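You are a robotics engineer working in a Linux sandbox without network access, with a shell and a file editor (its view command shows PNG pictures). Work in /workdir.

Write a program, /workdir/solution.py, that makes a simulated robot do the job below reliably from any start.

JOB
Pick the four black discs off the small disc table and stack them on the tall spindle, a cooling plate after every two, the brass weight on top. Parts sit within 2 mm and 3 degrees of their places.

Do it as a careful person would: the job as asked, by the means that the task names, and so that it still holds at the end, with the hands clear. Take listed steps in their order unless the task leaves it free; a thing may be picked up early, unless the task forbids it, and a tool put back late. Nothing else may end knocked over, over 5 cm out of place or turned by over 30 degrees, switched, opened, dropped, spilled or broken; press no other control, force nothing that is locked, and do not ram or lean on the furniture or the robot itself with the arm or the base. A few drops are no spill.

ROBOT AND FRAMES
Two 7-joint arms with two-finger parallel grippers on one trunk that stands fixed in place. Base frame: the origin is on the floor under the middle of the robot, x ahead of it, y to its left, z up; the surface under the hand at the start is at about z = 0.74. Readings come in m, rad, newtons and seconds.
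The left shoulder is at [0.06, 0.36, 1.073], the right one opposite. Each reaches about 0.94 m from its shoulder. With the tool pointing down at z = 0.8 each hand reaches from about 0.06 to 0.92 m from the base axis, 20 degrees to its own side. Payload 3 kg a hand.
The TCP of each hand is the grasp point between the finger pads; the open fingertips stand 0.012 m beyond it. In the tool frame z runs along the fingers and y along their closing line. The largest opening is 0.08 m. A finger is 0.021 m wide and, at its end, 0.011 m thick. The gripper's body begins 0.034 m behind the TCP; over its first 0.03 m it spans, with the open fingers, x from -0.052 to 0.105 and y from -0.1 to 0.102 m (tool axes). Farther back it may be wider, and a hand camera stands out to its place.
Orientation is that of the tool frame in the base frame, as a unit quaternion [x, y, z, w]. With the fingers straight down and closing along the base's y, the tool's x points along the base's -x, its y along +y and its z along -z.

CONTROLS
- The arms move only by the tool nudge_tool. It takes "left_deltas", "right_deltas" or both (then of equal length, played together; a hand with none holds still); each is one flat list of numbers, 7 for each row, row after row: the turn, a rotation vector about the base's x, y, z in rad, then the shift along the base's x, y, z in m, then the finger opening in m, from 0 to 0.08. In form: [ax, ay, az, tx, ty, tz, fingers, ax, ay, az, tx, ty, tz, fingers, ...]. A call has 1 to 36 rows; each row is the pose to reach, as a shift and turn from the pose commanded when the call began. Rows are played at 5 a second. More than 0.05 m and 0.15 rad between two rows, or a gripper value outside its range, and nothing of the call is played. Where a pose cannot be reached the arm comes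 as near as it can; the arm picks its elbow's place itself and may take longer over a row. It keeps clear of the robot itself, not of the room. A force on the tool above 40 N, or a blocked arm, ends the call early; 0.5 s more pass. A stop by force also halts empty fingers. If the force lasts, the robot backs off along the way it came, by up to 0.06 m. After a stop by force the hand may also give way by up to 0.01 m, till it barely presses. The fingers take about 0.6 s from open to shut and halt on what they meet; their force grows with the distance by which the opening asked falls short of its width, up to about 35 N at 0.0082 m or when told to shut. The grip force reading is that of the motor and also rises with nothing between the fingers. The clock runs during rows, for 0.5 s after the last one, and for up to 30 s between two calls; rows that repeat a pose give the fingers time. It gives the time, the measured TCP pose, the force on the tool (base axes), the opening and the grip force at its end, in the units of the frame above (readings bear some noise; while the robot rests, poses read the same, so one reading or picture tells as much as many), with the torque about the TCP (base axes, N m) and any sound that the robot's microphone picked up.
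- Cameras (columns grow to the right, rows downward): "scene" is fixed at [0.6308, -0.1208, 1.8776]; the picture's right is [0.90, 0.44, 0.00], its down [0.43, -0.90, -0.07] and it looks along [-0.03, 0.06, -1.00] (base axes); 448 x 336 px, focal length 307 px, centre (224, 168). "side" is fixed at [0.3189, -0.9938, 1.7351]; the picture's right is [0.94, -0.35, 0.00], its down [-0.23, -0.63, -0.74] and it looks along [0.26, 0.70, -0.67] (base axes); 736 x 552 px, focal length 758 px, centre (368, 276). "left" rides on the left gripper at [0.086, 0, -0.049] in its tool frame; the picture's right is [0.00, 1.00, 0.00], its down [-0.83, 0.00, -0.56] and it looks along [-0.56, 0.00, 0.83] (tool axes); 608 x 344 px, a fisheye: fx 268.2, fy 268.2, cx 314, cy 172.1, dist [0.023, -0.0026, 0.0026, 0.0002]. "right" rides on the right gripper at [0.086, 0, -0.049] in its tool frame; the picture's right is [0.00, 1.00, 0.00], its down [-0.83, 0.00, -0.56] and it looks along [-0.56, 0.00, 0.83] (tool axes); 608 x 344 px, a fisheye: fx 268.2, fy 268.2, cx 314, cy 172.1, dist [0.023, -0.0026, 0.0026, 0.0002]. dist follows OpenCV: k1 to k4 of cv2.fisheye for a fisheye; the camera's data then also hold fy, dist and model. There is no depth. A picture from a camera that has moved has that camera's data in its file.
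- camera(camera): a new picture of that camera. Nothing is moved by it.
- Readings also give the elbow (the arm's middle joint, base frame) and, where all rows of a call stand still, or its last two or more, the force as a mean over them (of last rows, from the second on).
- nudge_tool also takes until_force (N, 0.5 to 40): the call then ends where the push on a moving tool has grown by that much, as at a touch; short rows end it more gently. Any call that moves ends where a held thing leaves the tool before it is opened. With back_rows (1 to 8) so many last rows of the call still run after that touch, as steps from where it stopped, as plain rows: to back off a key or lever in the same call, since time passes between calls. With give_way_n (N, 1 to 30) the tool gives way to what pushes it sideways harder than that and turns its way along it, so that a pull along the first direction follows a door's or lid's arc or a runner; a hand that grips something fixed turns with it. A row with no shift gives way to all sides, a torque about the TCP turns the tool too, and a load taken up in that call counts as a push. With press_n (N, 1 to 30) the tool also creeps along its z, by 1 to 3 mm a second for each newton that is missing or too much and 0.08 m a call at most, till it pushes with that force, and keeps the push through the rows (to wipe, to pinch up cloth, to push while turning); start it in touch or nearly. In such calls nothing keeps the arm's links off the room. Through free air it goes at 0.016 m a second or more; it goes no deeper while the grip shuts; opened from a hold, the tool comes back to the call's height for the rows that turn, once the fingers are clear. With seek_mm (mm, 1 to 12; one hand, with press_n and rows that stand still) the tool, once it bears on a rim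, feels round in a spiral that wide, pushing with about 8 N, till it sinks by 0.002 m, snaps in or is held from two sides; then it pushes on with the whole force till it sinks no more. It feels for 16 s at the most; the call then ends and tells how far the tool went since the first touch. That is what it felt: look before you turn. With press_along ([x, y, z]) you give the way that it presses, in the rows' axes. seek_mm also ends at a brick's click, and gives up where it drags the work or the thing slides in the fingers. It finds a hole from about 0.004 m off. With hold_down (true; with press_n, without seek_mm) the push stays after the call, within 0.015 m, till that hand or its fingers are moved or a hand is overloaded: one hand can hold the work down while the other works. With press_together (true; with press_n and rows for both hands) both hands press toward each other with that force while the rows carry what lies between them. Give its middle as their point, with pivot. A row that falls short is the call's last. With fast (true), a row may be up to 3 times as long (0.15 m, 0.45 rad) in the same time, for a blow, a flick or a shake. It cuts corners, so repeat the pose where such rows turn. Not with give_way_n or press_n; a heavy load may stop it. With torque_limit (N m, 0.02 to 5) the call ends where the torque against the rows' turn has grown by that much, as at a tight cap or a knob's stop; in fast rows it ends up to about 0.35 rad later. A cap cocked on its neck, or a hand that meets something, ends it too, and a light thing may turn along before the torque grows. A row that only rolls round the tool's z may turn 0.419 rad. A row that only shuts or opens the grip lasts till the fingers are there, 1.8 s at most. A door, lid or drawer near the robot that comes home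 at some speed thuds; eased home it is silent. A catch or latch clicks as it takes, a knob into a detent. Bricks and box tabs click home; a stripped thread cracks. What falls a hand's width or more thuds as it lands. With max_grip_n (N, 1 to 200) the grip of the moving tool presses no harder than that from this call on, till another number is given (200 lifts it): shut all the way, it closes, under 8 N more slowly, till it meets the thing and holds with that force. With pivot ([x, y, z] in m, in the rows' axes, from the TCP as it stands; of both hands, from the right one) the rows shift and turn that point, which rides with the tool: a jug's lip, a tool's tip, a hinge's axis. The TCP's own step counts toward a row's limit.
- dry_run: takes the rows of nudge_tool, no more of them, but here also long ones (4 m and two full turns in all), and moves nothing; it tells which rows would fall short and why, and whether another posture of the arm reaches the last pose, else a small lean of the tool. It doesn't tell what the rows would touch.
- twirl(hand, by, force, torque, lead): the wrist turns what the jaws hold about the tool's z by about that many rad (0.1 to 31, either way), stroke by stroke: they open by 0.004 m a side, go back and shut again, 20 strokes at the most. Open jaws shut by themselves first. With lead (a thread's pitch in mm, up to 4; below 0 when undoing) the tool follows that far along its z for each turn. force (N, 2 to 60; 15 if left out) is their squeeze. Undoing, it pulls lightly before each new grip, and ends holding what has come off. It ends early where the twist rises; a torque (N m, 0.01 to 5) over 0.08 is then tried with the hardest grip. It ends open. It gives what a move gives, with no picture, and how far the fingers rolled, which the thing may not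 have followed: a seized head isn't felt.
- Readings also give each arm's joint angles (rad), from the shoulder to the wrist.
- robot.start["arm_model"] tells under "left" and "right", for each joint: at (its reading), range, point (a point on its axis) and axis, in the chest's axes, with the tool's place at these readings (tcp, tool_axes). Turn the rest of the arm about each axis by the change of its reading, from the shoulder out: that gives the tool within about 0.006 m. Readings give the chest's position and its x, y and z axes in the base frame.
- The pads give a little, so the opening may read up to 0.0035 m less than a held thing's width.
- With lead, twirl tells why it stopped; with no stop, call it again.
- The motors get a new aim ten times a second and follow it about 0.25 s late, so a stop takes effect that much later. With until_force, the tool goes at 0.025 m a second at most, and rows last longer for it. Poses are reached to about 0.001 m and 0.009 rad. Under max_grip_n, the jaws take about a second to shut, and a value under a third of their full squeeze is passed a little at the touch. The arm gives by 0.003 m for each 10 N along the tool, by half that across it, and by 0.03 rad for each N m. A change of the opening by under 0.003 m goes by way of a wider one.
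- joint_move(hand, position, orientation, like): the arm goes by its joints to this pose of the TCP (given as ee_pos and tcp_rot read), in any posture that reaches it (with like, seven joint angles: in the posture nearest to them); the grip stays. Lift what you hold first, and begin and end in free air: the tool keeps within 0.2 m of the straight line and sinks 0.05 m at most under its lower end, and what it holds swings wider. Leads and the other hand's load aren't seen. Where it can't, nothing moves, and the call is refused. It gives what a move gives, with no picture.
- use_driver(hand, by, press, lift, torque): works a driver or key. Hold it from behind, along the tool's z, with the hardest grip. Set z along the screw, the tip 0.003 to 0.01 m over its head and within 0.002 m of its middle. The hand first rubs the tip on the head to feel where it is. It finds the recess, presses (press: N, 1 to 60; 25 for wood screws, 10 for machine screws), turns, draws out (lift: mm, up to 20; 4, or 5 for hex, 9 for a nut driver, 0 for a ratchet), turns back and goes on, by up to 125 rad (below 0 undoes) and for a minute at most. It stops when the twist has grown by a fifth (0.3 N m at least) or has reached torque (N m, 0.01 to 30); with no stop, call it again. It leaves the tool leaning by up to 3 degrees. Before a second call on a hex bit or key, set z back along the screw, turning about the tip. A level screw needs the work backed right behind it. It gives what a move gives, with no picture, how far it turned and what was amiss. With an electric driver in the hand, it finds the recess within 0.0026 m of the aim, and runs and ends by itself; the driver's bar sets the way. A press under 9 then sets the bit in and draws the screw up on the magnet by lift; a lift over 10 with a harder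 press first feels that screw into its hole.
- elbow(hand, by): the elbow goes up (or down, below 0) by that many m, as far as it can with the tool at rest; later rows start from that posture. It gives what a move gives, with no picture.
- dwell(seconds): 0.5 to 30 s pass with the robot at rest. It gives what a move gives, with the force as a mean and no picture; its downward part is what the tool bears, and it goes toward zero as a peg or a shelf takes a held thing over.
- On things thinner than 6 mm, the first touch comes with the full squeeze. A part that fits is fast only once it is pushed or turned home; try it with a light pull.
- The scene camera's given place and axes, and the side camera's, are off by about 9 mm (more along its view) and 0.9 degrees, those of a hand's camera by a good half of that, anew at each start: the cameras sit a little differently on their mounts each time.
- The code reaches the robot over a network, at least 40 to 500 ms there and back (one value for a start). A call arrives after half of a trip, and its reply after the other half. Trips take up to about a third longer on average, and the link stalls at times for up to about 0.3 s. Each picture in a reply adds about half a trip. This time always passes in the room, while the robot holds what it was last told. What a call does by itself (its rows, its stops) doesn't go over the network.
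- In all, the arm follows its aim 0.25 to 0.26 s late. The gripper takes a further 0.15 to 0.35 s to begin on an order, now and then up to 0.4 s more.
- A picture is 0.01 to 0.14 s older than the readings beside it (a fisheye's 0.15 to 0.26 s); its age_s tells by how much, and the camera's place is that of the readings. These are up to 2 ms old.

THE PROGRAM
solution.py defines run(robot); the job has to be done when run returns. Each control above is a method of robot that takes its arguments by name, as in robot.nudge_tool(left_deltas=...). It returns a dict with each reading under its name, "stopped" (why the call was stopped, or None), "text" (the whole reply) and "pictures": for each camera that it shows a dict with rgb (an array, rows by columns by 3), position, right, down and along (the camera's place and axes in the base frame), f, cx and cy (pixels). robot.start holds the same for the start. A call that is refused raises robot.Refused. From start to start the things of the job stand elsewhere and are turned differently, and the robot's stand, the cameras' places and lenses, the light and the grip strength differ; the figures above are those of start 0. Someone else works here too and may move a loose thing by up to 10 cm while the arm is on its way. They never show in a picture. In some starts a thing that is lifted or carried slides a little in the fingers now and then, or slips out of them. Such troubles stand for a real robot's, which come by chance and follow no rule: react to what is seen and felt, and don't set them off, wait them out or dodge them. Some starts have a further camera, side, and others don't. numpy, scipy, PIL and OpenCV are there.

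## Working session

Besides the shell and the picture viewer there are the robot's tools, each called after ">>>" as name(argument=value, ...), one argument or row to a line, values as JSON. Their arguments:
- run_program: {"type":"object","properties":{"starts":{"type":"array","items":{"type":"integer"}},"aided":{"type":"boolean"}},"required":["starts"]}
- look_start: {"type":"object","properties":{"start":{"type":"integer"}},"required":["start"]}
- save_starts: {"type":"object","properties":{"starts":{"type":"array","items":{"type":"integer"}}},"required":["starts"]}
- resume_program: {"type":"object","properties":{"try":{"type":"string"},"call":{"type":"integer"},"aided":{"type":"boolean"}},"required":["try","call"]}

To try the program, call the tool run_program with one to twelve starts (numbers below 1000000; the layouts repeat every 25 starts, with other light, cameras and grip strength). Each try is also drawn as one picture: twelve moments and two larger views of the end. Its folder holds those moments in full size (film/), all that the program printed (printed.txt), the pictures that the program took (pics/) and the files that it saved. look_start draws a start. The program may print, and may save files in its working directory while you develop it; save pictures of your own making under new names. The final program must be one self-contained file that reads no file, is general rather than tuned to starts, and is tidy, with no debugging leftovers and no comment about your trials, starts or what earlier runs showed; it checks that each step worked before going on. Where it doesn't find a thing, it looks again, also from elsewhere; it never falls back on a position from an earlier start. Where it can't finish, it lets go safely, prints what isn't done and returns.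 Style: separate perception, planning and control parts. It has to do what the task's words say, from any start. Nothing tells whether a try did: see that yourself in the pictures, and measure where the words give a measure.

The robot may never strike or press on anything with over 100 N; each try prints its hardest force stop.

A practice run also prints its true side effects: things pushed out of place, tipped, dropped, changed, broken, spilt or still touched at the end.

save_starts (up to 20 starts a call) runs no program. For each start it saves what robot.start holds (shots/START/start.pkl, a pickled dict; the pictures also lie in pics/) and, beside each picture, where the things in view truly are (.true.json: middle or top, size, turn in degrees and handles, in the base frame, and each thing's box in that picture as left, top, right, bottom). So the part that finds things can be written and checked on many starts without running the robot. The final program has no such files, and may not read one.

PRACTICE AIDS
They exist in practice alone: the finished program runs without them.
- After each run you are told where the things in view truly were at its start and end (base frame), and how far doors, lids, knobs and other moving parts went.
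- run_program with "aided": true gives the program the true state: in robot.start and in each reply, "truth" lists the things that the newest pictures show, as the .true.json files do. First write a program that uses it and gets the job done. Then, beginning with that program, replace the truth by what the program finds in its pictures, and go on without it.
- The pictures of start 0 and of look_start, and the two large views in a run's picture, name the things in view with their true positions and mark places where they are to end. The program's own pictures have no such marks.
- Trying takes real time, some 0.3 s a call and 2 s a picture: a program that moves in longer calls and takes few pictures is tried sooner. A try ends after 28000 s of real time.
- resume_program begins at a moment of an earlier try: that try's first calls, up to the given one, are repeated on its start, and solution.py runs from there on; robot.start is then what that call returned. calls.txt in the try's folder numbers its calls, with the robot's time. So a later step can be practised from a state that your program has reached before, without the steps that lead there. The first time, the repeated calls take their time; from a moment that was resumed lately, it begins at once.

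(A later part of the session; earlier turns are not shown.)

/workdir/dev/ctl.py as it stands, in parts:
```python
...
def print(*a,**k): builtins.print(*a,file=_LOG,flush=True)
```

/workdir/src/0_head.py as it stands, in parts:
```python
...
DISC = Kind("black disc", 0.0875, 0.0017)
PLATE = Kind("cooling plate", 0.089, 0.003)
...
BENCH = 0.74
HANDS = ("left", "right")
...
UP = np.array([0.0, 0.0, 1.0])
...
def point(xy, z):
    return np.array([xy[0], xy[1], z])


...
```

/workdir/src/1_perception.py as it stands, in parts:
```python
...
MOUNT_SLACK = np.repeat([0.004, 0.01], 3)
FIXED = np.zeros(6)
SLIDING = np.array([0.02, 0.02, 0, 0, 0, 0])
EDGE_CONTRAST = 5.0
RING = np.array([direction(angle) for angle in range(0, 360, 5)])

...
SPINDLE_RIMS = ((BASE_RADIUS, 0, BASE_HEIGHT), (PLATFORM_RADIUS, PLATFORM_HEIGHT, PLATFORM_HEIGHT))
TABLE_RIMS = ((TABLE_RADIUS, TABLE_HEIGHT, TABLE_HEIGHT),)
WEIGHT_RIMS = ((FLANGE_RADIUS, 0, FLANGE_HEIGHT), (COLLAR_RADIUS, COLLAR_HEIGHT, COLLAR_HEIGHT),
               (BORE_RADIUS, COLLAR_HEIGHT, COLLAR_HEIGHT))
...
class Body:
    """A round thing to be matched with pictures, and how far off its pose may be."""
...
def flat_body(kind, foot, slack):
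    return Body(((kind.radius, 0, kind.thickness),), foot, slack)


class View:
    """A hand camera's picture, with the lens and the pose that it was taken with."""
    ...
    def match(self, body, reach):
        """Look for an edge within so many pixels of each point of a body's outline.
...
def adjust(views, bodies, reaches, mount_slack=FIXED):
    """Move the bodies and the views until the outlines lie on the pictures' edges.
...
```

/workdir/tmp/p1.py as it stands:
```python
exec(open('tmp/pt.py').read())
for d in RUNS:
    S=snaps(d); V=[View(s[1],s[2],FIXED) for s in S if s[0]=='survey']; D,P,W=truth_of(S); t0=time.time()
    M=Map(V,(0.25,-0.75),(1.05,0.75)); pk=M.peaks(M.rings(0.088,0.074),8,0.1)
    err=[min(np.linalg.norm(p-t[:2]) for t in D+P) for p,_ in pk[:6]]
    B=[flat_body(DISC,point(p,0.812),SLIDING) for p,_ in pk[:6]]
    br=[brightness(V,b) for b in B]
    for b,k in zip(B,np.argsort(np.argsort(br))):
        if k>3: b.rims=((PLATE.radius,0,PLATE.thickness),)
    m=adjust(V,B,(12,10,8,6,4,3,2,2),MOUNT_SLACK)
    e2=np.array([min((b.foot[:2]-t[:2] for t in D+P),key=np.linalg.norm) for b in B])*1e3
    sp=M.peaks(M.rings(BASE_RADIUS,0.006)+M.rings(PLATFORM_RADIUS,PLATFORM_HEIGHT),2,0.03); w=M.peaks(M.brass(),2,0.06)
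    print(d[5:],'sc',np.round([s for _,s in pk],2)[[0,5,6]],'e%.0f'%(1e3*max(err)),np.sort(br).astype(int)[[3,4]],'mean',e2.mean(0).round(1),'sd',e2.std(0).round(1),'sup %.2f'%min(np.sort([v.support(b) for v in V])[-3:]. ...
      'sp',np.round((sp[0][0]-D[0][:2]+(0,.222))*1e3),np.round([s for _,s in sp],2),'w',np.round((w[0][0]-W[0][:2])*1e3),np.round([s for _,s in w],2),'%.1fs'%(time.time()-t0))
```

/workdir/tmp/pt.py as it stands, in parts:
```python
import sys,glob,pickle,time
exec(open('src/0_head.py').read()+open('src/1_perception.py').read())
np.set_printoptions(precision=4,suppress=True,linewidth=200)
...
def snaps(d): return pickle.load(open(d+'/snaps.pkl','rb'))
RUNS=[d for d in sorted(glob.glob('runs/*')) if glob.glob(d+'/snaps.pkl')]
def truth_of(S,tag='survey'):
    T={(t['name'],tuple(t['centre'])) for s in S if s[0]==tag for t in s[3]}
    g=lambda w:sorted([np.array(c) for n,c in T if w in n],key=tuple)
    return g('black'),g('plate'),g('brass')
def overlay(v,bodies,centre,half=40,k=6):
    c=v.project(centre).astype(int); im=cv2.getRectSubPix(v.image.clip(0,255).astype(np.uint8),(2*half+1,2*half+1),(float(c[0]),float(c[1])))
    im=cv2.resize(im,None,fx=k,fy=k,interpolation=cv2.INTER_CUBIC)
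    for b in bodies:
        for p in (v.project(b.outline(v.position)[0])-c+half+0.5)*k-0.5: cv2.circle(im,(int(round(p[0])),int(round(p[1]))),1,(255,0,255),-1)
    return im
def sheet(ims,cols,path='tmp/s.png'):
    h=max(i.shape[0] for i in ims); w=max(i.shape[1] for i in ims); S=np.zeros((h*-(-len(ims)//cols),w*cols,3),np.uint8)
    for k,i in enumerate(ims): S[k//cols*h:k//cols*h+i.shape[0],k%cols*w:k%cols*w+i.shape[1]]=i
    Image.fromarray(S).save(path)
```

```bash
cd /workdir && export OMP_NUM_THREADS=1 && python3 tmp/p1.py; python3 - <<'E'
exec(open('tmp/pt.py').read())
S=snaps('runs/019_start1')
for s in S[:3]: print(s[0],s[1],{k:v for k,v in s[2].items() if k!='rgb'}); 
for t in S[0][3]: print(t)
E
```

```text
013_start0 sc [0.5  0.39 0.18] e4 [ 30 121] mean [1.  1.8] sd [0.6 1.5] sup 0.86 sp [-1.  2.] [1.19 0.46] w [ 3. -5.] [0.51 0.07] 1.7s
019_start1 sc [0.63 0.5  0.18] e6 [ 30 120] mean [2.6 2.5] sd [1.  2.4] sup 0.94 sp [1. 1.] [1.2  0.52] w [0. 3.] [0.54 0.06] 1.6s
019_start2 sc [0.63 0.55 0.2 ] e3 [ 26 128] mean [1.2 0.5] sd [0.7 1.7] sup 0.83 sp [-1. -0.] [1.2  0.54] w [1. 2.] [0.48 0.06] 1.5s
019_start3 sc [0.47 0.35 0.18] e7 [ 25 117] mean [ 1.7 -0.8] sd [1. 2.] sup 0.97 sp [-1. -3.] [1.25 0.43] w [-3.  6.] [0.43 0.05] 1.5s
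019_start4 sc [0.65 0.42 0.21] e5 [ 38 142] mean [0.8 2. ] sd [1.  2.3] sup 0.88 sp [-1.  1.] [1.25 0.47] w [5. 3.] [0.56 0.08] 1.4s
019_start7 sc [0.57 0.5  0.23] e2 [ 23 105] mean [1.  2.1] sd [0.7 1.7] sup 0.94 sp [-1. -0.] [1.17 0.41] w [2. 0.] [0.5  0.09] 1.4s
019_start8 sc [0.58 0.41 0.19] e5 [ 29 133] mean [-0.4  2.3] sd [0.8 2.3] sup 0.86 sp [-1.  1.] [1.2  0.44] w [-1. -0.] [0.51 0.05] 1.5s
020_start10 sc [0.56 0.4  0.19] e6 [ 28 143] mean [0.3 1.8] sd [1.  2.1] sup 0.92 sp [-1.  1.] [1.23 0.43] w [-0.  7.] [0.38 0.05] 1.7s
020_start5 sc [0.35 0.24 0.16] e13 [ 34 127] mean [1.3 1. ] sd [0.9 1.7] sup 0.96 sp [-1. -0.] [1.23 0.42] w [-3.  3.] [0.37 0.11] 1.5s
020_start6 sc [0.41 0.31 0.17] e7 [ 32 107] mean [1.7 1.6] sd [0.7 1.6] sup 0.97 sp [-1. -0.] [1.16 0.49] w [-1.  1.] [0.42 0.05] 2.0s
020_start9 sc [0.59 0.45 0.21] e9 [ 28 118] mean [0.7 1.8] sd [1.2 1.9] sup 0.93 sp [-1. -0.] [1.23 0.43] w [-1.  7.] [0.41 0.05] 1.7s
survey left {'position': array([0.5297, 0.2005, 1.2033]), 'right': array([ 0.0007,  1.    , -0.0021]), 'down': array([0.9368, 0.0001, 0.3499]), 'along': array([ 0.3499, -0.0021, -0.9368]), 'f': 268.2, 'cx': 314.0, 'cy': 172.1, 'fy': 268.2, 'dist': array([ 0.023 , -0.0026,  0.0026,  0.0002]), 'model': 'fisheye', 'age_s': 0.201}
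survey left {'position': array([0.5342, 0.1376, 1.1195]), 'right': array([-0.6436,  0.7654,  0.0001]), 'down': array([0.6608, 0.5556, 0.5047]), 'along': array([ 0.3862,  0.3249, -0.8633]), 'f': 268.2, 'cx': 314.0, 'cy': 172.1, 'fy': 268.2, 'dist': array([ 0.023 , -0.0026,  0.0026,  0.0002]), 'model': 'fisheye', 'age_s': 0.211}
survey left {'position': array([0.5456, 0.2555, 1.1185]), 'right': array([ 0.7052,  0.709 , -0.0031]), 'down': array([ 0.6129, -0.6075,  0.5052]), 'along': array([ 0.3563, -0.3582, -0.863 ]), 'f': 268.2, 'cx': 314.0, 'cy': 172.1, 'fy': 268.2, 'dist': array([ 0.023 , -0.0026,  0.0026,  0.0002]), 'model': 'fisheye', 'age_s': 0.181}
{'name': 'black disc', 'centre': [0.629, 0.383, 0.813], 'size': [0.175, 0.175, 0.002], 'yaw': -90.0, 'tilt': 0, 'foot_top_z': [0.812, 0.814]}
{'name': 'black disc', 'centre': [0.629, 0.176, 0.813], 'size': [0.175, 0.175, 0.002], 'yaw': -90.0, 'tilt': 0, 'foot_top_z': [0.812, 0.814]}
{'name': 'small cooling plate', 'centre': [0.836, -0.03, 0.813], 'size': [0.178, 0.178, 0.003], 'yaw': -90.0, 'tilt': 0, 'foot_top_z': [0.812, 0.815]}
{'name': 'black disc', 'centre': [0.836, 0.383, 0.813], 'size': [0.175, 0.175, 0.002], 'yaw': -90.0, 'tilt': 0, 'foot_top_z': [0.812, 0.814]}
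{'name': 'black disc', 'centre': [0.836, 0.176, 0.813], 'size': [0.175, 0.175, 0.002], 'yaw': -90.0, 'tilt': 0, 'foot_top_z': [0.812, 0.814]}
{'name': 'small cooling plate', 'centre': [0.836, -0.24, 0.813], 'size': [0.178, 0.178, 0.003], 'yaw': -90.0, 'tilt': 0, 'foot_top_z': [0.812, 0.815]}
{'name': 'brass ring weight', 'centre': [0.745, -0.178, 0.757], 'size': [0.08, 0.08, 0.034], 'yaw': 58.0, 'tilt': 0, 'foot_top_z': [0.74, 0.774]}
```

```bash
cd /workdir && export OMP_NUM_THREADS=1 && cat > tmp/p2.py <<'E'
exec(open('tmp/pt.py').read())
for d in RUNS[:8]:
    S=snaps(d); D,P,W=truth_of(S)
    for sel in ('left','right',None):
        V=[View(s[1],s[2],FIXED) for s in S if s[0]=='survey' and sel in (None,s[1])]
        B=[flat_body(DISC,point(p,0.812),SLIDING) for p in D]+[flat_body(PLATE,point(p,0.812),SLIDING) for p in P]
        m=adjust(V,B,(12,10,8,6,4,3,2,2,2,2),MOUNT_SLACK)
        e=np.array([b.foot[:2]-t[:2] for b,t in zip(B,D+P)])*1e3
        print(d[5:],sel,' '.join('(%.1f %.1f)'%tuple(x) for x in e), *[(1e3*m[h]).round(1) for h in HANDS if sel in (None,h)])
E
python3 tmp/p2.py
```

```text
013_start0 left (0.9 0.4) (0.6 1.3) (2.5 0.4) (1.8 1.7) (3.5 -5.1) (3.3 -2.0) [ 6.8 -1.6 -1.2 -2.2 -3.2 -2.6]
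013_start0 right (-0.2 2.6) (-0.3 5.0) (1.3 3.3) (1.5 5.8) (1.4 1.3) (1.1 2.7) [-1.3  1.9  1.7  2.2 -8.7 -5.3]
013_start0 None (0.1 2.3) (0.5 3.3) (1.6 1.9) (1.8 3.3) (0.8 -0.9) (1.2 0.7) [ 7.7 -1.9 -1.4 -1.7 -3.6 -0. ] [ -1.5   2.1   0.6   3.7 -10.4  -3.1]
019_start1 left (1.1 1.4) (1.9 3.2) (3.5 0.9) (4.6 3.3) (2.5 -5.2) (2.8 -2.5) [-1.2 -5.7  0.1 -3.   3.9  6.9]
019_start1 right (1.2 4.2) (0.6 7.4) (3.1 5.1) (3.0 8.7) (3.3 1.0) (3.0 2.5) [ 0.6 -1.1  0.9 -7.5  5.5 -0.8]
019_start1 None (1.1 2.8) (0.9 4.8) (3.2 3.2) (3.5 5.8) (3.0 -1.3) (3.0 0.3) [-1.2 -6.3  0.1 -2.7  6.6  4.2] [ 0.2 -1.7 -0.3 -7.3  3.9  0.7]
019_start2 left (0.5 -0.9) (0.8 -0.0) (2.0 -1.3) (2.0 0.1) (2.3 -7.2) (2.2 -4.0) [-0.2  2.4 -6.  -1.8 -3.   2. ]
019_start2 right (-0.7 2.4) (-1.2 5.7) (1.6 2.4) (1.8 6.4) (1.7 -0.4) (1.4 1.1) [-1.4 -1.5 -0.9 -3.   4.1  0.3]
019_start2 None (0.2 1.0) (0.4 2.1) (1.9 0.8) (1.8 2.5) (1.7 -2.4) (1.7 -1.0) [ 0.7  1.7 -6.4 -1.9 -2.2  1.7] [-1.6 -1.5 -1.3 -2.3  2.2  1.4]
019_start3 left (1.7 -1.5) (1.5 -0.1) (3.5 -2.0) (3.5 -0.1) (3.7 -7.8) (3.8 -4.9) [ 2.2 -4.8 -7.3 -0.5  4.4  5.9]
019_start3 right (-0.2 1.1) (-0.9 4.7) (1.8 2.0) (2.1 5.4) (2.2 -0.8) (1.5 0.6) [  2.7  -0.2  -1.2 -12.1   3.3   2.7]
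019_start3 None (0.6 -0.2) (1.2 1.7) (2.5 -0.9) (3.4 1.2) (0.7 -4.3) (1.3 -2.6) [ 2.8 -5.2 -7.8  0.   4.4  8.5] [  3.   -0.4  -2.2 -11.   -0.6   7.8]
019_start4 left (0.7 0.8) (0.4 2.0) (2.3 1.0) (2.2 2.7) (2.6 -4.1) (2.4 -2.1) [  3.9  -0.5 -14.9  -3.8   1.6   0.3]
019_start4 right (-2.8 5.4) (-3.1 9.9) (-0.5 5.3) (-0.5 9.7) (-0.8 1.1) (-1.1 2.6) [-2.8  2.5  0.7  0.6  3.8  2.4]
019_start4 None (0.0 3.0) (0.9 4.6) (1.7 2.1) (2.8 4.1) (-0.6 -1.8) (0.4 -0.5) [  5.4  -1.  -15.2  -3.6  -0.6   4.8] [-3.1  1.6  0.5 -0.7 -0.   7. ]
019_start7 left (0.4 1.0) (1.4 2.2) (1.9 0.1) (3.0 1.6) (-0.2 -4.3) (0.9 -1.9) [-2.8 -0.6 -5.   0.1  5.   7.4]
019_start7 right (-2.2 4.6) (-3.0 7.8) (-0.4 4.8) (-1.0 8.1) (0.5 1.9) (-0.4 3.3) [ 2.1  2.6 -0.4 -0.7 -0.3  2.7]
019_start7 None (0.2 2.5) (0.6 4.0) (1.7 2.1) (2.3 3.9) (0.5 -0.8) (0.9 0.6) [-2.2 -1.2 -5.2  0.3  6.5  5.3] [ 1.8  1.6 -0.6 -2.  -3.6  7.3]
019_start8 left (-0.0 0.3) (-1.4 1.3) (1.8 1.6) (-0.0 3.0) (5.3 -5.9) (3.5 -2.4) [-1.4 -2.1  0.4  8.8 -1.9 -0. ]
019_start8 right (-3.3 6.1) (-4.1 10.2) (-0.7 5.5) (-0.7 10.8) (-0.3 1.2) (-0.9 2.7) [-0.3  1.4 -1.6 -3.5  8.5  3.7]
019_start8 None (-1.5 3.3) (-1.2 4.5) (0.4 2.9) (0.4 4.7) (-0.1 -1.5) (0.1 -0.1) [ 0.5 -2.7 -0.   8.9 -4.8  6.4] [-0.6  1.2 -1.7 -3.1  5.1  5.5]
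020_start10 left (-1.1 0.4) (-0.2 1.7) (0.7 -0.5) (1.2 1.4) (0.1 -8.8) (0.6 -4.8) [-2.6  0.6  6.   4.1 -1.6  3.3]
020_start10 right (-0.5 2.9) (-1.4 6.1) (1.0 3.8) (0.8 6.8) (2.1 0.3) (1.2 1.7) [ 5.  -0.8 -6.9 -4.4 -3.7 -0.9]
020_start10 None (-0.8 1.9) (-1.1 3.5) (0.8 2.2) (0.5 4.4) (1.5 -1.8) (1.0 -0.3) [-2.4  0.1  5.5  5.1  1.6 -0.8] [ 4.8 -1.1 -7.6 -3.7 -5.2 -0. ]
```

```bash
cd /workdir && export OMP_NUM_THREADS=1 && cat > tmp/p3.py <<'E'
exec(open('tmp/pt.py').read())
# residuals across edges with true positions fixed
for dr,dp in ((0,0),(-0.0007,0),(-0.0007,-0.0005),(-0.0012,-0.0005)):
  E=[];RR=[]
  for d in RUNS:
    S=snaps(d); D,P,W=truth_of(S)
    V=[View(s[1],s[2],FIXED) for s in S if s[0]=='survey']
    B=[flat_body(DISC._replace(radius=DISC.radius+dr),point(p,0.812),SLIDING) for p in D]+[flat_body(PLATE._replace(radius=PLATE.radius+dp),point(p,0.812),SLIDING) for p in P]
    m=adjust(V,B,(12,10,8,6,4,3,2,2,2,2),MOUNT_SLACK)
    E.append(np.array([b.foot[:2]-t[:2] for b,t in zip(B,D+P)])*1e3)
    r=[]
    for b in B:
        n=dn=0
        for v in V:
            pts,slope,miss,tr=v.match(b,2); s=(slope*RING).sum(1); n+=(tr*s*miss).sum(); dn+=(tr*s*s).sum()
        r.append(1e3*n/dn)
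    RR.append(r)
  E=np.array(E); print(dr,dp,' '.join('(%.1f %.1f)'%tuple(x) for x in E.mean(0)),'sd',E.std(0).mean(0).round(1),'radial',np.mean(RR,0).round(2))
E
python3 tmp/p3.py
```

```text
0 0 (0.0 2.0) (0.3 3.5) (1.8 1.8) (2.1 3.7) (1.0 -1.7) (1.3 -0.2) sd [0.9 1. ] radial [-0.22 -0.1  -0.11 -0.   -0.09  0.19]
-0.0007 0 (0.7 1.0) (0.8 0.8) (1.1 0.7) (1.2 1.1) (1.1 -1.5) (1.1 -0.2) sd [0.7 0.9] radial [-0.11 -0.11  0.07  0.03 -0.15 -0.05]
-0.0007 -0.0005 (0.6 1.2) (0.8 1.0) (0.8 0.9) (1.1 1.2) (0.2 -0.0) (0.4 0.3) sd [0.7 0.9] radial [-0.17 -0.1  -0.04 -0.   -0.12  0.14]
-0.0012 -0.0005 (1.0 0.5) (1.3 -0.9) (0.4 0.1) (0.4 -0.7) (0.3 0.1) (0.3 0.2) sd [0.7 0.9] radial [-0.09 -0.1   0.1   0.04 -0.15 -0.03]
```

```bash
cd /workdir && export OMP_NUM_THREADS=1 && python3 - <<'E'
import re
s=open('src/1_perception.py').read()
s=s.replace("return Body(((kind.radius, 0, kind.thickness),), foot, slack)","return Body(((kind.radius - RIM_BLUR, 0, kind.thickness),), foot, slack)")
s=s.replace("EDGE_CONTRAST = 5.0\n","EDGE_CONTRAST, RIM_BLUR = 5.0, 0.0008\n")
open('src/1_perception.py','w').write(s)
E
cat > tmp/p4.py <<'E'
exec(open('tmp/pt.py').read())
d=RUNS[1]
S=snaps(d); D,P,W=truth_of(S)
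V=[View(s[1],s[2],FIXED) for s in S if s[0]=='survey']
B=[flat_body(DISC,point(p,0.812),SLIDING) for p in D]+[flat_body(PLATE,point(p,0.812),SLIDING) for p in P]
m=adjust(V,B,(12,10,8,6,4,3,2,2,2,2),MOUNT_SLACK)
sp=Body(SPINDLE_RIMS,point(B[0].foot[:2]+(-.0005,-.222),BENCH),SLIDING)
w=Body(WEIGHT_RIMS,point(W[0],BENCH),SLIDING)
tb=Body(TABLE_RIMS,point(np.mean([b.foot for b in B[:4]],0),BENCH),SLIDING)
sheet([overlay(v,[sp],sp.foot+0.03*UP,60,4) for v in (V[0],V[4],V[6])]+[overlay(v,[w],w.foot+0.02*UP,40,6) for v in (V[4],V[6],V[7])]+[overlay(v,[tb],tb.foot,160,1.5) for v in (V[0],V[1],V[5])],3)
E
python3 tmp/p4.py
```

```text
(no output)
```

View /workdir/tmp/s.png

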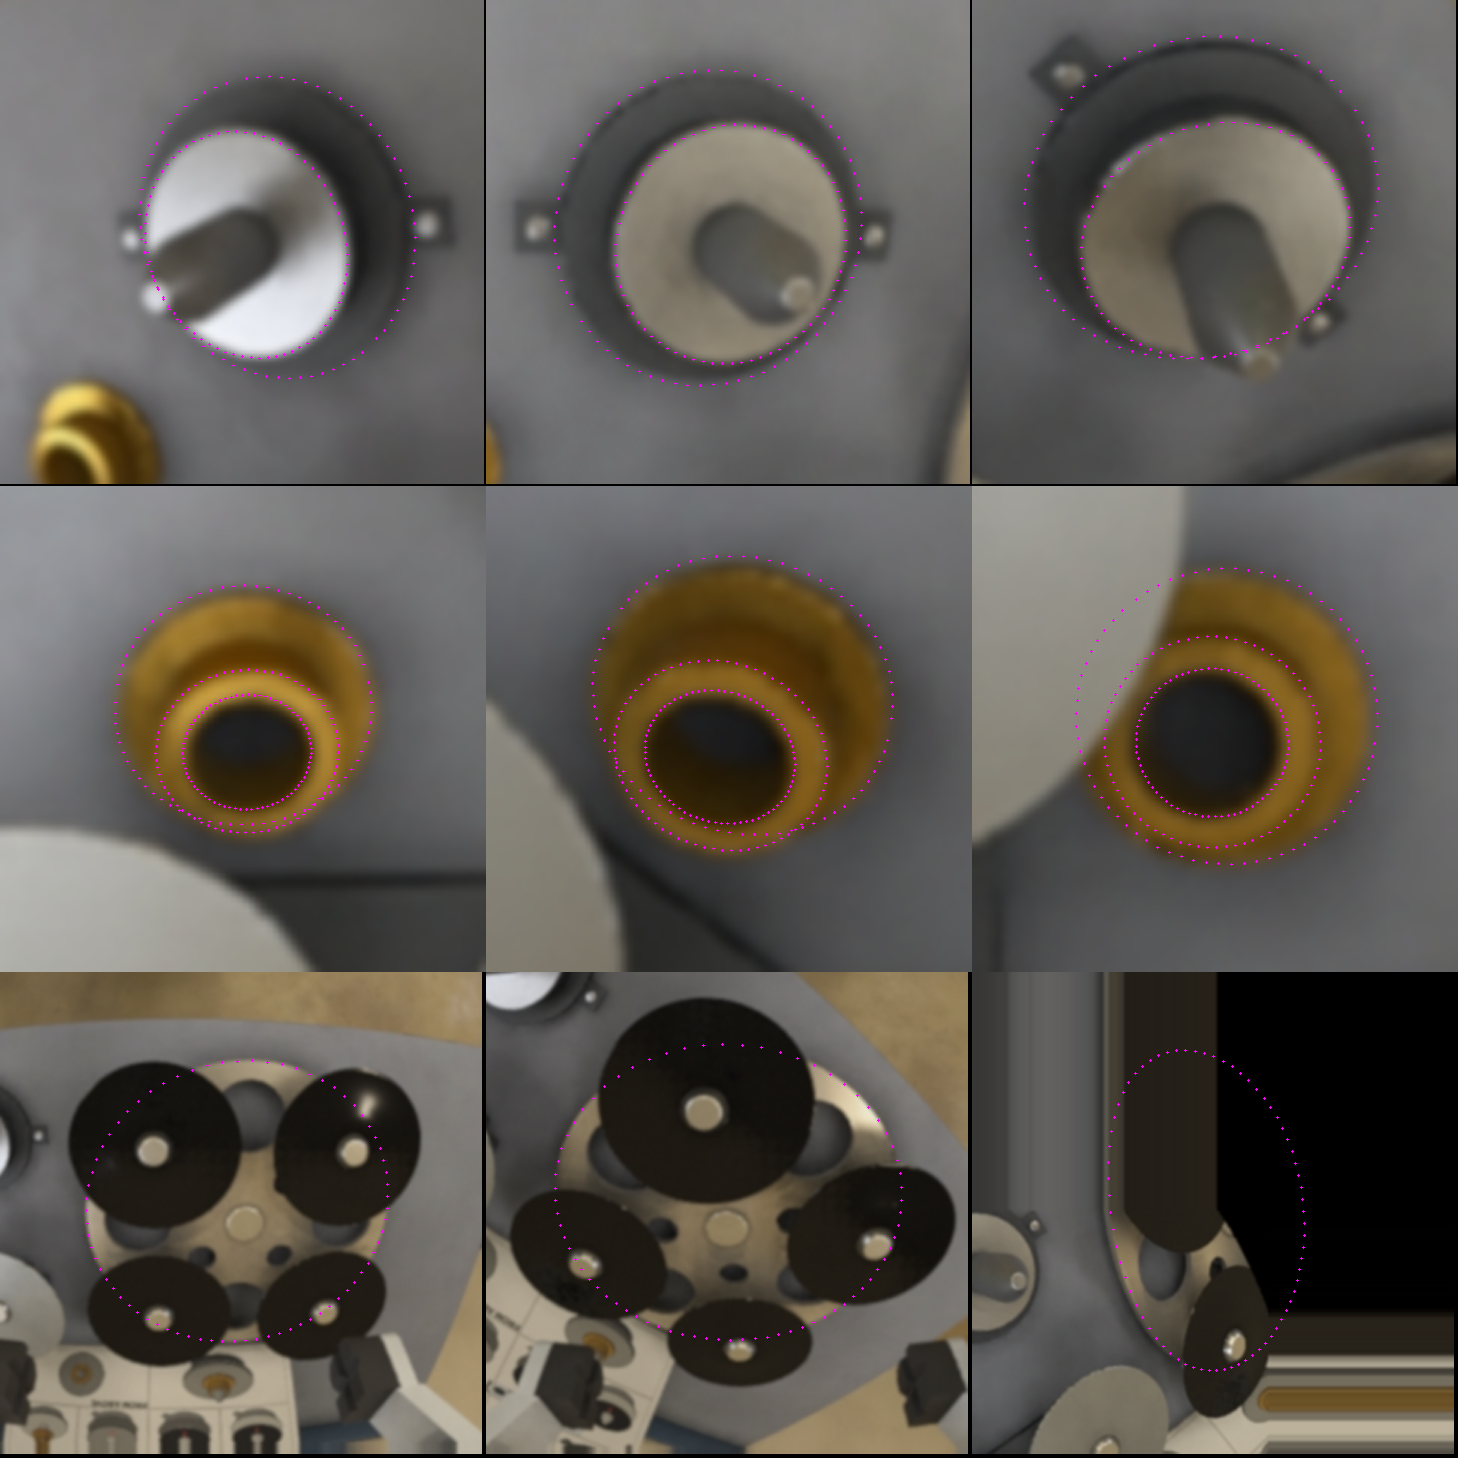

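```bash
cd /workdir && grep -l "WEIGHT MOVED" runs/*/log.txt; grep -B8 -A8 "WEIGHT MOVED" runs/019_start3/log.txt | cut -c1-220; echo; tail -32 runs/020_start5/log.txt | cut -c1-260; ls runs
```

```text
runs/019_start3/log.txt
116 rj t199 (0.578 -0.486 1.148) p79 F(-0 0 0) o23.7 g0
117 cam left
118 cam right
119 rj t203 (0.628 -0.374 1.030) p90 F(1 -0 0) o23.7 g0
120 dry right {}
121 rn t204 (0.629 -0.371 0.881) p90 F(0 0 1) o72.3 g0 |brass (0.628 -0.374 0.757) t0 in(1 -3 124)
122 cam right
123 rn t209 (0.628 -0.373 0.772) p90 F(0 -0 -1) o72.3 g0 |brass (0.680 -0.387 0.757) t0 in(-52 -15 15)
   WEIGHT MOVED [ 0.628 -0.374  0.757] [ 0.68  -0.387  0.757]
124 cam right
125 rn t211 (0.628 -0.373 0.772) p90 F(-1 0 0) o0.0 g20 |brass (0.680 -0.387 0.757) t0 in(-52 -15 15)
126 rn t212 (0.628 -0.372 0.777) p90 F(0 0 0) o0.0 g21 |brass (0.680 -0.387 0.757) t0 in(-51 -15 20)
127 rn t214 (0.627 -0.374 0.950) p90 F(0 -1 -1) o0.0 g21
128 rn t216 (0.627 -0.195 0.894) p90 F(1 -0 1) o0.0 g20 |small (0.628 -0.195 0.784) t0 in(-0 0 110)
129 cam right
130 cam left
131 rn t219 (0.579 -0.003 1.015) p90 F(1 -0 -1) o0.0 g21

120 dry right {}
121 rn t276 (0.736 -0.356 0.882) p90 F(-1 0 1) o72.3 g0 |brass (0.736 -0.356 0.757) t0 in(0 0 125)
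122 cam right
123 rn t282 (0.735 -0.357 0.773) p90 F(0 1 -0) o72.3 g0 |brass (0.736 -0.356 0.757) t0 in(-1 1 16)
124 cam right
125 rn t284 (0.737 -0.357 0.775) p90 F(0 0 1) o53.7 g35 |brass (0.737 -0.356 0.757) t0 in(-0 1 18)
126 rn t286 (0.736 -0.357 0.775) p90 F(0 -0 -5) o53.7 g34 |brass (0.737 -0.356 0.757) t0 in(-1 1 18)
127 rn t288 (0.735 -0.357 0.911) p90 F(-1 0 0) o0.0 g24 STOP stopped in row 9 (right hand): the held thing left the tool; the commanded pose is now the measured one
128 rn t292 (0.628 -0.044 0.895) p90 F(-1 -0 0) o0.0 g23 |small (0.628 -0.045 0.784) t0 in(-0 -1 111)
129 cam right
130 cam left
131 rn t296 (0.560 0.154 0.973) p90 F(-1 -0 -0) o0.0 g23 >>right hand out of reach, approached as far as the arm can: row 6 (row 6: the arm would meet the other arm; short by 0.007 m and 0.0 rad)
132 rn t297 (0.561 0.154 0.973) p90 F(-0 1 1) o0.0 g23 >>right hand out of reach, approached as far as the arm can: row 1 (row 1: the arm would meet the other arm; short by 0.039 m and 0.0 rad)
133 rn t298 (0.562 0.154 0.972) p90 F(0 0 0) o0.0 g23
134 rn t299 (0.562 0.154 0.973) p90 F(-1 -0 1) o0.0 g23 >>right hand out of reach, approached as far as the arm can: row 1 (row 1: the arm would meet the other arm; short by 0.039 m and 0.0 rad)
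135 rn t300 (0.560 0.154 0.972) p90 F(-0 1 0) o0.0 g24
136 rn t301 (0.560 0.154 0.972) p90 F(0 0 -0) o0.0 g24 >>right hand out of reach, approached as far as the arm can: row 1 (row 1: the arm would meet the other arm; short by 0.03 m and 0.0 rad)
137 rn t302 (0.562 0.153 0.973) p90 F(-0 0 -1) o0.0 g24
138 rn t304 (0.559 0.154 0.973) p90 F(0 -1 0) o0.0 g23 >>right hand out of reach, approached as far as the arm can: row 1 (row 1: the arm would meet the other arm; short by 0.04 m and 0.0 rad)
139 rn t305 (0.560 0.153 0.972) p90 F(0 0 -0) o0.0 g24
140 rn t306 (0.560 0.154 0.972) p90 F(0 -0 -0) o0.0 g23 >>right hand out of reach, approached as far as the arm can: row 1 (row 1: the arm would meet the other arm; short by 0.038 m and 0.0 rad)
141 rn t307 (0.561 0.153 0.972) p90 F(0 -1 -0) o0.0 g24
142 rn t308 (0.561 0.153 0.972) p90 F(-1 0 -1) o0.0 g24 >>right hand out of reach, approached as far as the arm can: row 1 (row 1: the arm would meet the other arm; short by 0.037 m and 0.0 rad)
143 rn t309 (0.559 0.155 0.971) p90 F(1 -1 0) o0.0 g24
144 rn t310 (0.559 0.155 0.971) p90 F(-0 -0 -1) o0.0 g23 >>right hand out of reach, approached as far as the arm can: row 1 (row 1: the arm would meet the other arm; short by 0.04 m and 0.0 rad)
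145 rn t312 (0.559 0.155 0.971) p90 F(0 0 -1) o0.0 g24
146 rn t313 (0.559 0.155 0.971) p90 F(0 0 -0) o0.0 g23 >>right hand out of reach, approached as far as the arm can: row 1 (row 1: the arm would meet the other arm; short by 0.039 m and 0.0 rad)
147 rn t314 (0.559 0.155 0.971) p90 F(-0 -1 0) o0.0 g23
148 rn t316 (0.559 0.155 0.971) p90 F(0 -0 -0) o75.2 g0
149 rn t317 (0.558 0.151 1.020) p88 F(1 -4 -17) o75.2 g0
150 joint_move REFUSED it found no way there; nothing moved
TRAVEL FAILED right [ 0.5772 -0.3357  1.1472] [-0.0164 -0.1541 -0.0007  2.0612  0.2027  1.2108 -1.4823]
002_start1
004_start0
005_start0
006_start0
007_start0
008_start0
009_start0
010_start0
011_start0
012_start0
013_start0
014_start0
015_start0
016_start0
017_start0
018_start0
019_start1
019_start2
019_start3
019_start4
019_start7
019_start8
020_start10
020_start5
020_start6
020_start9
021_start11
021_start12
021_start13
```

```bash
cd /workdir && sed -n 18,60p runs/019_start1/log.txt | cut -c1-200; tail -25 runs/019_start1/log.txt | cut -c1-200; cat tmp/e9.py | head -60
```

```text
18 rj t21 (0.529 -0.391 1.147) p79 F(-0 0 1) o80.0 g0
19 lj t22 (0.578 0.245 1.147) p79 F(-0 0 -1) o79.9 g0
20 rj t23 (0.578 -0.336 1.148) p79 F(1 -0 0) o80.0 g0
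21 cam left
22 cam right
--- B left 1 38 20
23 lj t27 (0.558 0.122 1.030) p51 F(0 -1 0) o79.9 g0
24 dry left {}
25 ln t29 (0.556 0.120 0.871) p51 F(-1 -0 0) o47.6 g0 |black (0.629 0.176 0.813) t0 in(-1 34 103)
26 ln t33 (0.579 0.138 0.817) p51 F(-0 0 0) o47.6 g0 |black (0.629 0.176 0.813) t0 in(-0 46 43)
27 ln t34 (0.578 0.134 0.824) p49 F(-3 -3 12) o22.3 g32 |black (0.632 0.178 0.816) t6 in(2 48 52)
28 ln t36 (0.572 0.133 0.868) p24 F(0 0 -0) o1.1 g32 |black (0.625 0.175 0.838) t24 in(0 -0 74)
29 ln t39 (0.559 -0.071 0.877) p10 F(-0 0 0) o1.1 g32 |black (0.628 -0.045 0.865) t10 in(1 1 74)
30 cam right
31 ln t40 (0.561 -0.074 0.878) p10 F(0 1 -1) o1.1 g32 |black (0.629 -0.046 0.864) t10 in(2 -1 75)
32 ln t42 (0.560 -0.074 0.839) p10 F(-1 2 0) o1.1 g32 |black (0.629 -0.045 0.826) t10 in(2 -1 76)
33 ln t43 (0.560 -0.074 0.839) p10 F(0 -0 1) o12.0 g0 |black (0.628 -0.045 0.819) t11 in(4 -7 76)
34 ln t46 (0.542 -0.078 0.785) p54 F(-0 -1 -0) o24.0 g0 |black (0.628 -0.045 0.775) t0 in(1 69 62)
35 ln t48 (0.515 -0.086 1.030) p50 F(-1 -1 0) o24.0 g0
36 lj t51 (0.578 0.244 1.148) p79 F(0 -0 -0) o24.0 g0
37 cam left
38 cam right
--- A left 1 58 20
39 lj t56 (0.581 0.306 1.029) p51 F(1 0 -1) o24.0 g0
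40 dry left {}
41 ln t58 (0.581 0.307 0.871) p51 F(-1 -0 0) o48.0 g0 |black (0.629 0.383 0.813) t0 in(-0 33 101)
42 ln t62 (0.595 0.328 0.817) p51 F(-0 0 -1) o48.0 g0 |black (0.629 0.383 0.813) t0 in(0 48 44)
43 ln t63 (0.596 0.327 0.822) p49 F(-2 -3 12) o23.1 g32 |black (0.631 0.385 0.816) t6 in(1 47 49)
44 ln t64 (0.591 0.323 0.867) p24 F(-1 -0 -0) o0.8 g32 |black (0.626 0.380 0.838) t24 in(1 1 73)
45 ln t69 (0.561 -0.071 0.876) p10 F(-0 0 1) o0.8 g32 |black (0.628 -0.045 0.864) t10 in(1 0 73)
46 cam right
47 ln t70 (0.561 -0.072 0.877) p10 F(-0 1 -1) o0.8 g32 |black (0.629 -0.045 0.865) t10 in(1 0 74)
48 ln t72 (0.562 -0.071 0.838) p10 F(-0 3 -0) o0.8 g32 |black (0.628 -0.045 0.826) t9 in(1 0 71)
49 ln t74 (0.562 -0.071 0.838) p10 F(0 0 -1) o11.9 g0 |black (0.628 -0.045 0.818) t12 in(1 -7 73)
50 ln t77 (0.544 -0.077 0.785) p54 F(0 0 0) o24.2 g0 |black (0.628 -0.045 0.775) t0 in(1 67 61)
51 ln t79 (0.517 -0.086 1.030) p50 F(1 0 -0) o24.2 g0
52 lj t82 (0.577 0.245 1.147) p79 F(1 1 -0) o24.2 g0
53 cam left
54 cam right
--- F right 1 65 85
55 rj t87 (0.796 -0.323 1.030) p51 F(1 -0 -1) o80.0 g0
56 dry right {}
57 rn t88 (0.797 -0.323 0.870) p51 F(0 0 0) o48.3 g0 |small (0.836 -0.240 0.813) t0 in(0 35 102)
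128 rn t220 (0.629 -0.046 0.895) p90 F(-0 -1 -4) o53.1 g32 |brass (0.628 -0.047 0.880) t0 in(1 -1 15)
129 cam right
130 cam left
131 rn t221 (0.632 -0.045 0.894) p90 F(0 -1 -4) o53.1 g32 |brass (0.631 -0.046 0.878) t0 in(1 -1 16)
132 rn t224 (0.632 -0.045 0.858) p90 F(0 0 -5) o52.9 g32 |small (0.628 -0.045 0.784) t0 in(4 -0 74) STOP stopped in row 2 (right hand): the force on the tool changed by as much as was asked; the comma
133 rn t224 (0.632 -0.045 0.857) p90 F(-3 -1 -4) o52.9 g32 |small (0.628 -0.045 0.784) t0 in(4 -0 73)
134 rn t225 (0.633 -0.045 0.856) p90 F(0 0 -5) o52.9 g32 |small (0.628 -0.045 0.784) t0 in(5 0 72) STOP stopped in row 1 (right hand): the force on the tool changed by as much as was asked; the comman
135 rn t226 (0.633 -0.044 0.856) p90 F(-2 -3 -4) o52.9 g32 |small (0.628 -0.045 0.784) t0 in(4 -1 72)
136 rn t227 (0.633 -0.044 0.856) p89 F(-1 -2 -3) o52.9 g32 |small (0.628 -0.045 0.784) t0 in(5 -0 72) STOP stopped in row 1 (right hand): the force on the tool changed by as much as was asked; the com
137 rn t228 (0.633 -0.044 0.856) p89 F(-4 -4 -1) o52.9 g31 |small (0.628 -0.045 0.784) t0 in(5 -0 72)
138 rn t229 (0.634 -0.044 0.850) p90 F(-3 -3 -7) o53.1 g32 |small (0.628 -0.045 0.784) t0 in(6 -1 66) STOP stopped in row 1 (right hand): the force on the tool changed by as much as was asked; the com
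139 rn t230 (0.634 -0.044 0.850) p90 F(-4 -6 -3) o52.9 g32 |small (0.628 -0.045 0.784) t0 in(6 -0 66)
140 rn t231 (0.634 -0.044 0.850) p89 F(-6 -6 -3) o52.9 g32 |small (0.628 -0.045 0.784) t0 in(6 -0 66) STOP stopped in row 1 (right hand): the force on the tool changed by as much as was asked; the com
141 rn t232 (0.634 -0.044 0.850) p89 F(-4 -10 -2) o52.9 g31 |small (0.628 -0.045 0.784) t0 in(6 -1 66)
142 rn t233 (0.634 -0.044 0.850) p89 F(-4 -7 -3) o52.9 g32 |small (0.628 -0.045 0.784) t0 in(6 -0 66) STOP stopped in row 1 (right hand): the force on the tool changed by as much as was asked; the com
143 rn t234 (0.634 -0.044 0.850) p89 F(-6 -11 -2) o52.9 g32 |small (0.628 -0.045 0.784) t0 in(6 -0 66)
144 rn t235 (0.634 -0.044 0.850) p89 F(-0 -2 -4) o52.9 g32 |small (0.628 -0.045 0.784) t0 in(6 -0 66) STOP stopped in row 1 (right hand): the force on the tool changed by as much as was asked; the com
145 rn t236 (0.634 -0.044 0.850) p89 F(-2 -4 -2) o52.9 g32 |small (0.628 -0.045 0.784) t0 in(6 -0 66)
146 rn t236 (0.634 -0.044 0.850) p89 F(-3 -3 -2) o52.9 g32 |small (0.628 -0.045 0.784) t0 in(6 -0 66) STOP stopped in row 1 (right hand): the force on the tool changed by as much as was asked; the com
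147 rn t237 (0.634 -0.044 0.850) p89 F(-0 -4 -2) o52.9 g32 |small (0.628 -0.045 0.784) t0 in(6 -0 66)
148 rn t239 (0.634 -0.044 0.850) p89 F(0 0 0) o75.1 g0 |small (0.628 -0.045 0.784) t0 in(6 -0 66)
149 rn t241 (0.633 -0.045 1.030) p89 F(-0 -0 -0) o75.1 g0
150 rj t244 (0.577 -0.337 1.148) p79 F(-0 -1 2) o75.1 g0
151 cam left
152 cam right
def travel(rig, hand, pose):
    if rig.aim[hand].position[2] < SWING_HEIGHT - 0.01: rig.move(hand, [at_height(rig.aim[hand], SWING_HEIGHT)])
    q = rig.arms[hand].upright_posture(pose)
    if q is None or not rig.swing(hand, pose, q): log('TRAVEL FAILED', hand, pose.position, q)
def run(robot):
    try: job(robot)
    except Exception: log(_tb.format_exc())
def job(robot):
    spy = Spy(robot); rig = Rig(spy)
    for hand in HANDS: travel(rig, hand, post(hand, np.array([0.58, -0.1])))
    spy.camera(camera='left'); T = spy.truth; spy.camera(camera='right'); T = T + spy.truth; spy.camera(camera='scene'); T = T + spy.truth
    spy.truth = list({(t['name'], tuple(t['centre'])): t for t in T}.values()); w = true_world(spy)
    def posts():
        for hand in HANDS:
            if not is_near(rig.aim[hand], post(hand, w.spindle), 0.005, 0.02): travel(rig, hand, post(hand, w.spindle))
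    for i, kind in enumerate(ORDER):
        posts()
        for t in plan_transfers(w, kind, rig.arms):
            h = t.hand; pk = t.source.picking()
            if rig.swing(h, pk[0], t.posture) and rig.can_follow(h, pk[1:] + t.target.placing(w.stack_top)): break
        else: log('NO PLAN'); return
        log('---', t.part.n, h, MODES[i])
        reach = t.source.reaching(); g = t.source
        rig.move(h, [at_height(reach[0], BENCH + 0.13)]); rig.move(h, reach[1:], until_force=8)
        mode, lim = MODES[i]
        if mode == 'static':
            for p in [1]: rig.move(h, interpolate(rig.aim[h], rig.aim[h]._replace(opening=0.028), 3))
        else:
            rig.move(h, interpolate(rig.aim[h], g.pose(mode[0], mode[1], 0.002, mode[2], -1, -0.010), 6))
        rig.move(h, [rig.aim[h]._replace(opening=0)], max_grip_n=lim)
        free, up = t.source.lifting()
        rig.move(h, [free], step=0.012, turn=0.09); w.waiting.remove(t.part)
        th = t.target.threading(); rig.move(h, [up, th[0], th[1]], step=0.03); me = rig.aim[h]
        off = me.axes.T @ (np.array(spy.near(me.position + 0.07 * me.axes[:, 2])['centre']) - me.position)
        if np.linalg.norm(off) > 0.1: log('LOST'); rig.set_fingers(h, 0.04); posts(); return
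        th = t.target.threading(off)
        rig.move(h, th[1:], until_force=6)
        rig.set_fingers(h, 0.012)
        rig.move(h, t.target.lowering(w.stack_top), step=0.008, turn=0.1, until_force=12)
        rig.move(h, t.target.leaving(w.stack_top)); w.stacked.append(kind)
    posts(); log('--- W')
    t = spy.near(np.zeros(2), 'brass'); w.weight = np.array(t['centre'][:2])
    for p in plan_weight_picks(w, rig.arms):
        h = p.hand
        if rig.swing(h, p.reaching[0], p.posture) and rig.can_follow(h, p.reaching[1:] + p.lifting): break
    else: log('NO PLAN'); return
    rig.move(h, p.reaching[1:2])
    rig.move(h, p.reaching[2:], until_force=6, max_grip_n=200); rig.set_fingers(h, 0)
    if spy.last[h + '_opening'] < 0.04: return
    rig.move(h, p.lifting[:2], until_force=15)
    if not rig.move(h, p.lifting[2:], step=0.02): return
    for err in ((0.004, 0, 0), (0, -0.004, 0), (-0.005, 0.004, 0)):
        th = weight_threading(w, p.reaching[0].axes, WEIGHT_GRIP_HEIGHT * UP + err)
        if not rig.move(h, th[:2] if err[0] == 0.004 else th[1:2], step=0.03): return
        rig.move(h, [shifted(th[2], 0.004 * UP)], step=0.004, give_way_n=2)
        rig.aim[h] = rig.pose(h)._replace(opening=0)
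        if err[0] != -0.005: rig.move(h, [at_height(rig.aim[h], th[1].position[2])], step=0.01)
    rig.move(h, [shifted(rig.aim[h], -0.012 * UP)], until_force=5)
    rig.set_fingers(h, 0.075); rig.move(h, [at_height(rig.aim[h], SWING_HEIGHT)])
MODES = [('static', 22), ((36, 0.018, 0.836), 200), ((36, 0.018, 0.836), 200), ((32, 0.014, 0.844), 200), ('static', 22), ('static', 22)]
```

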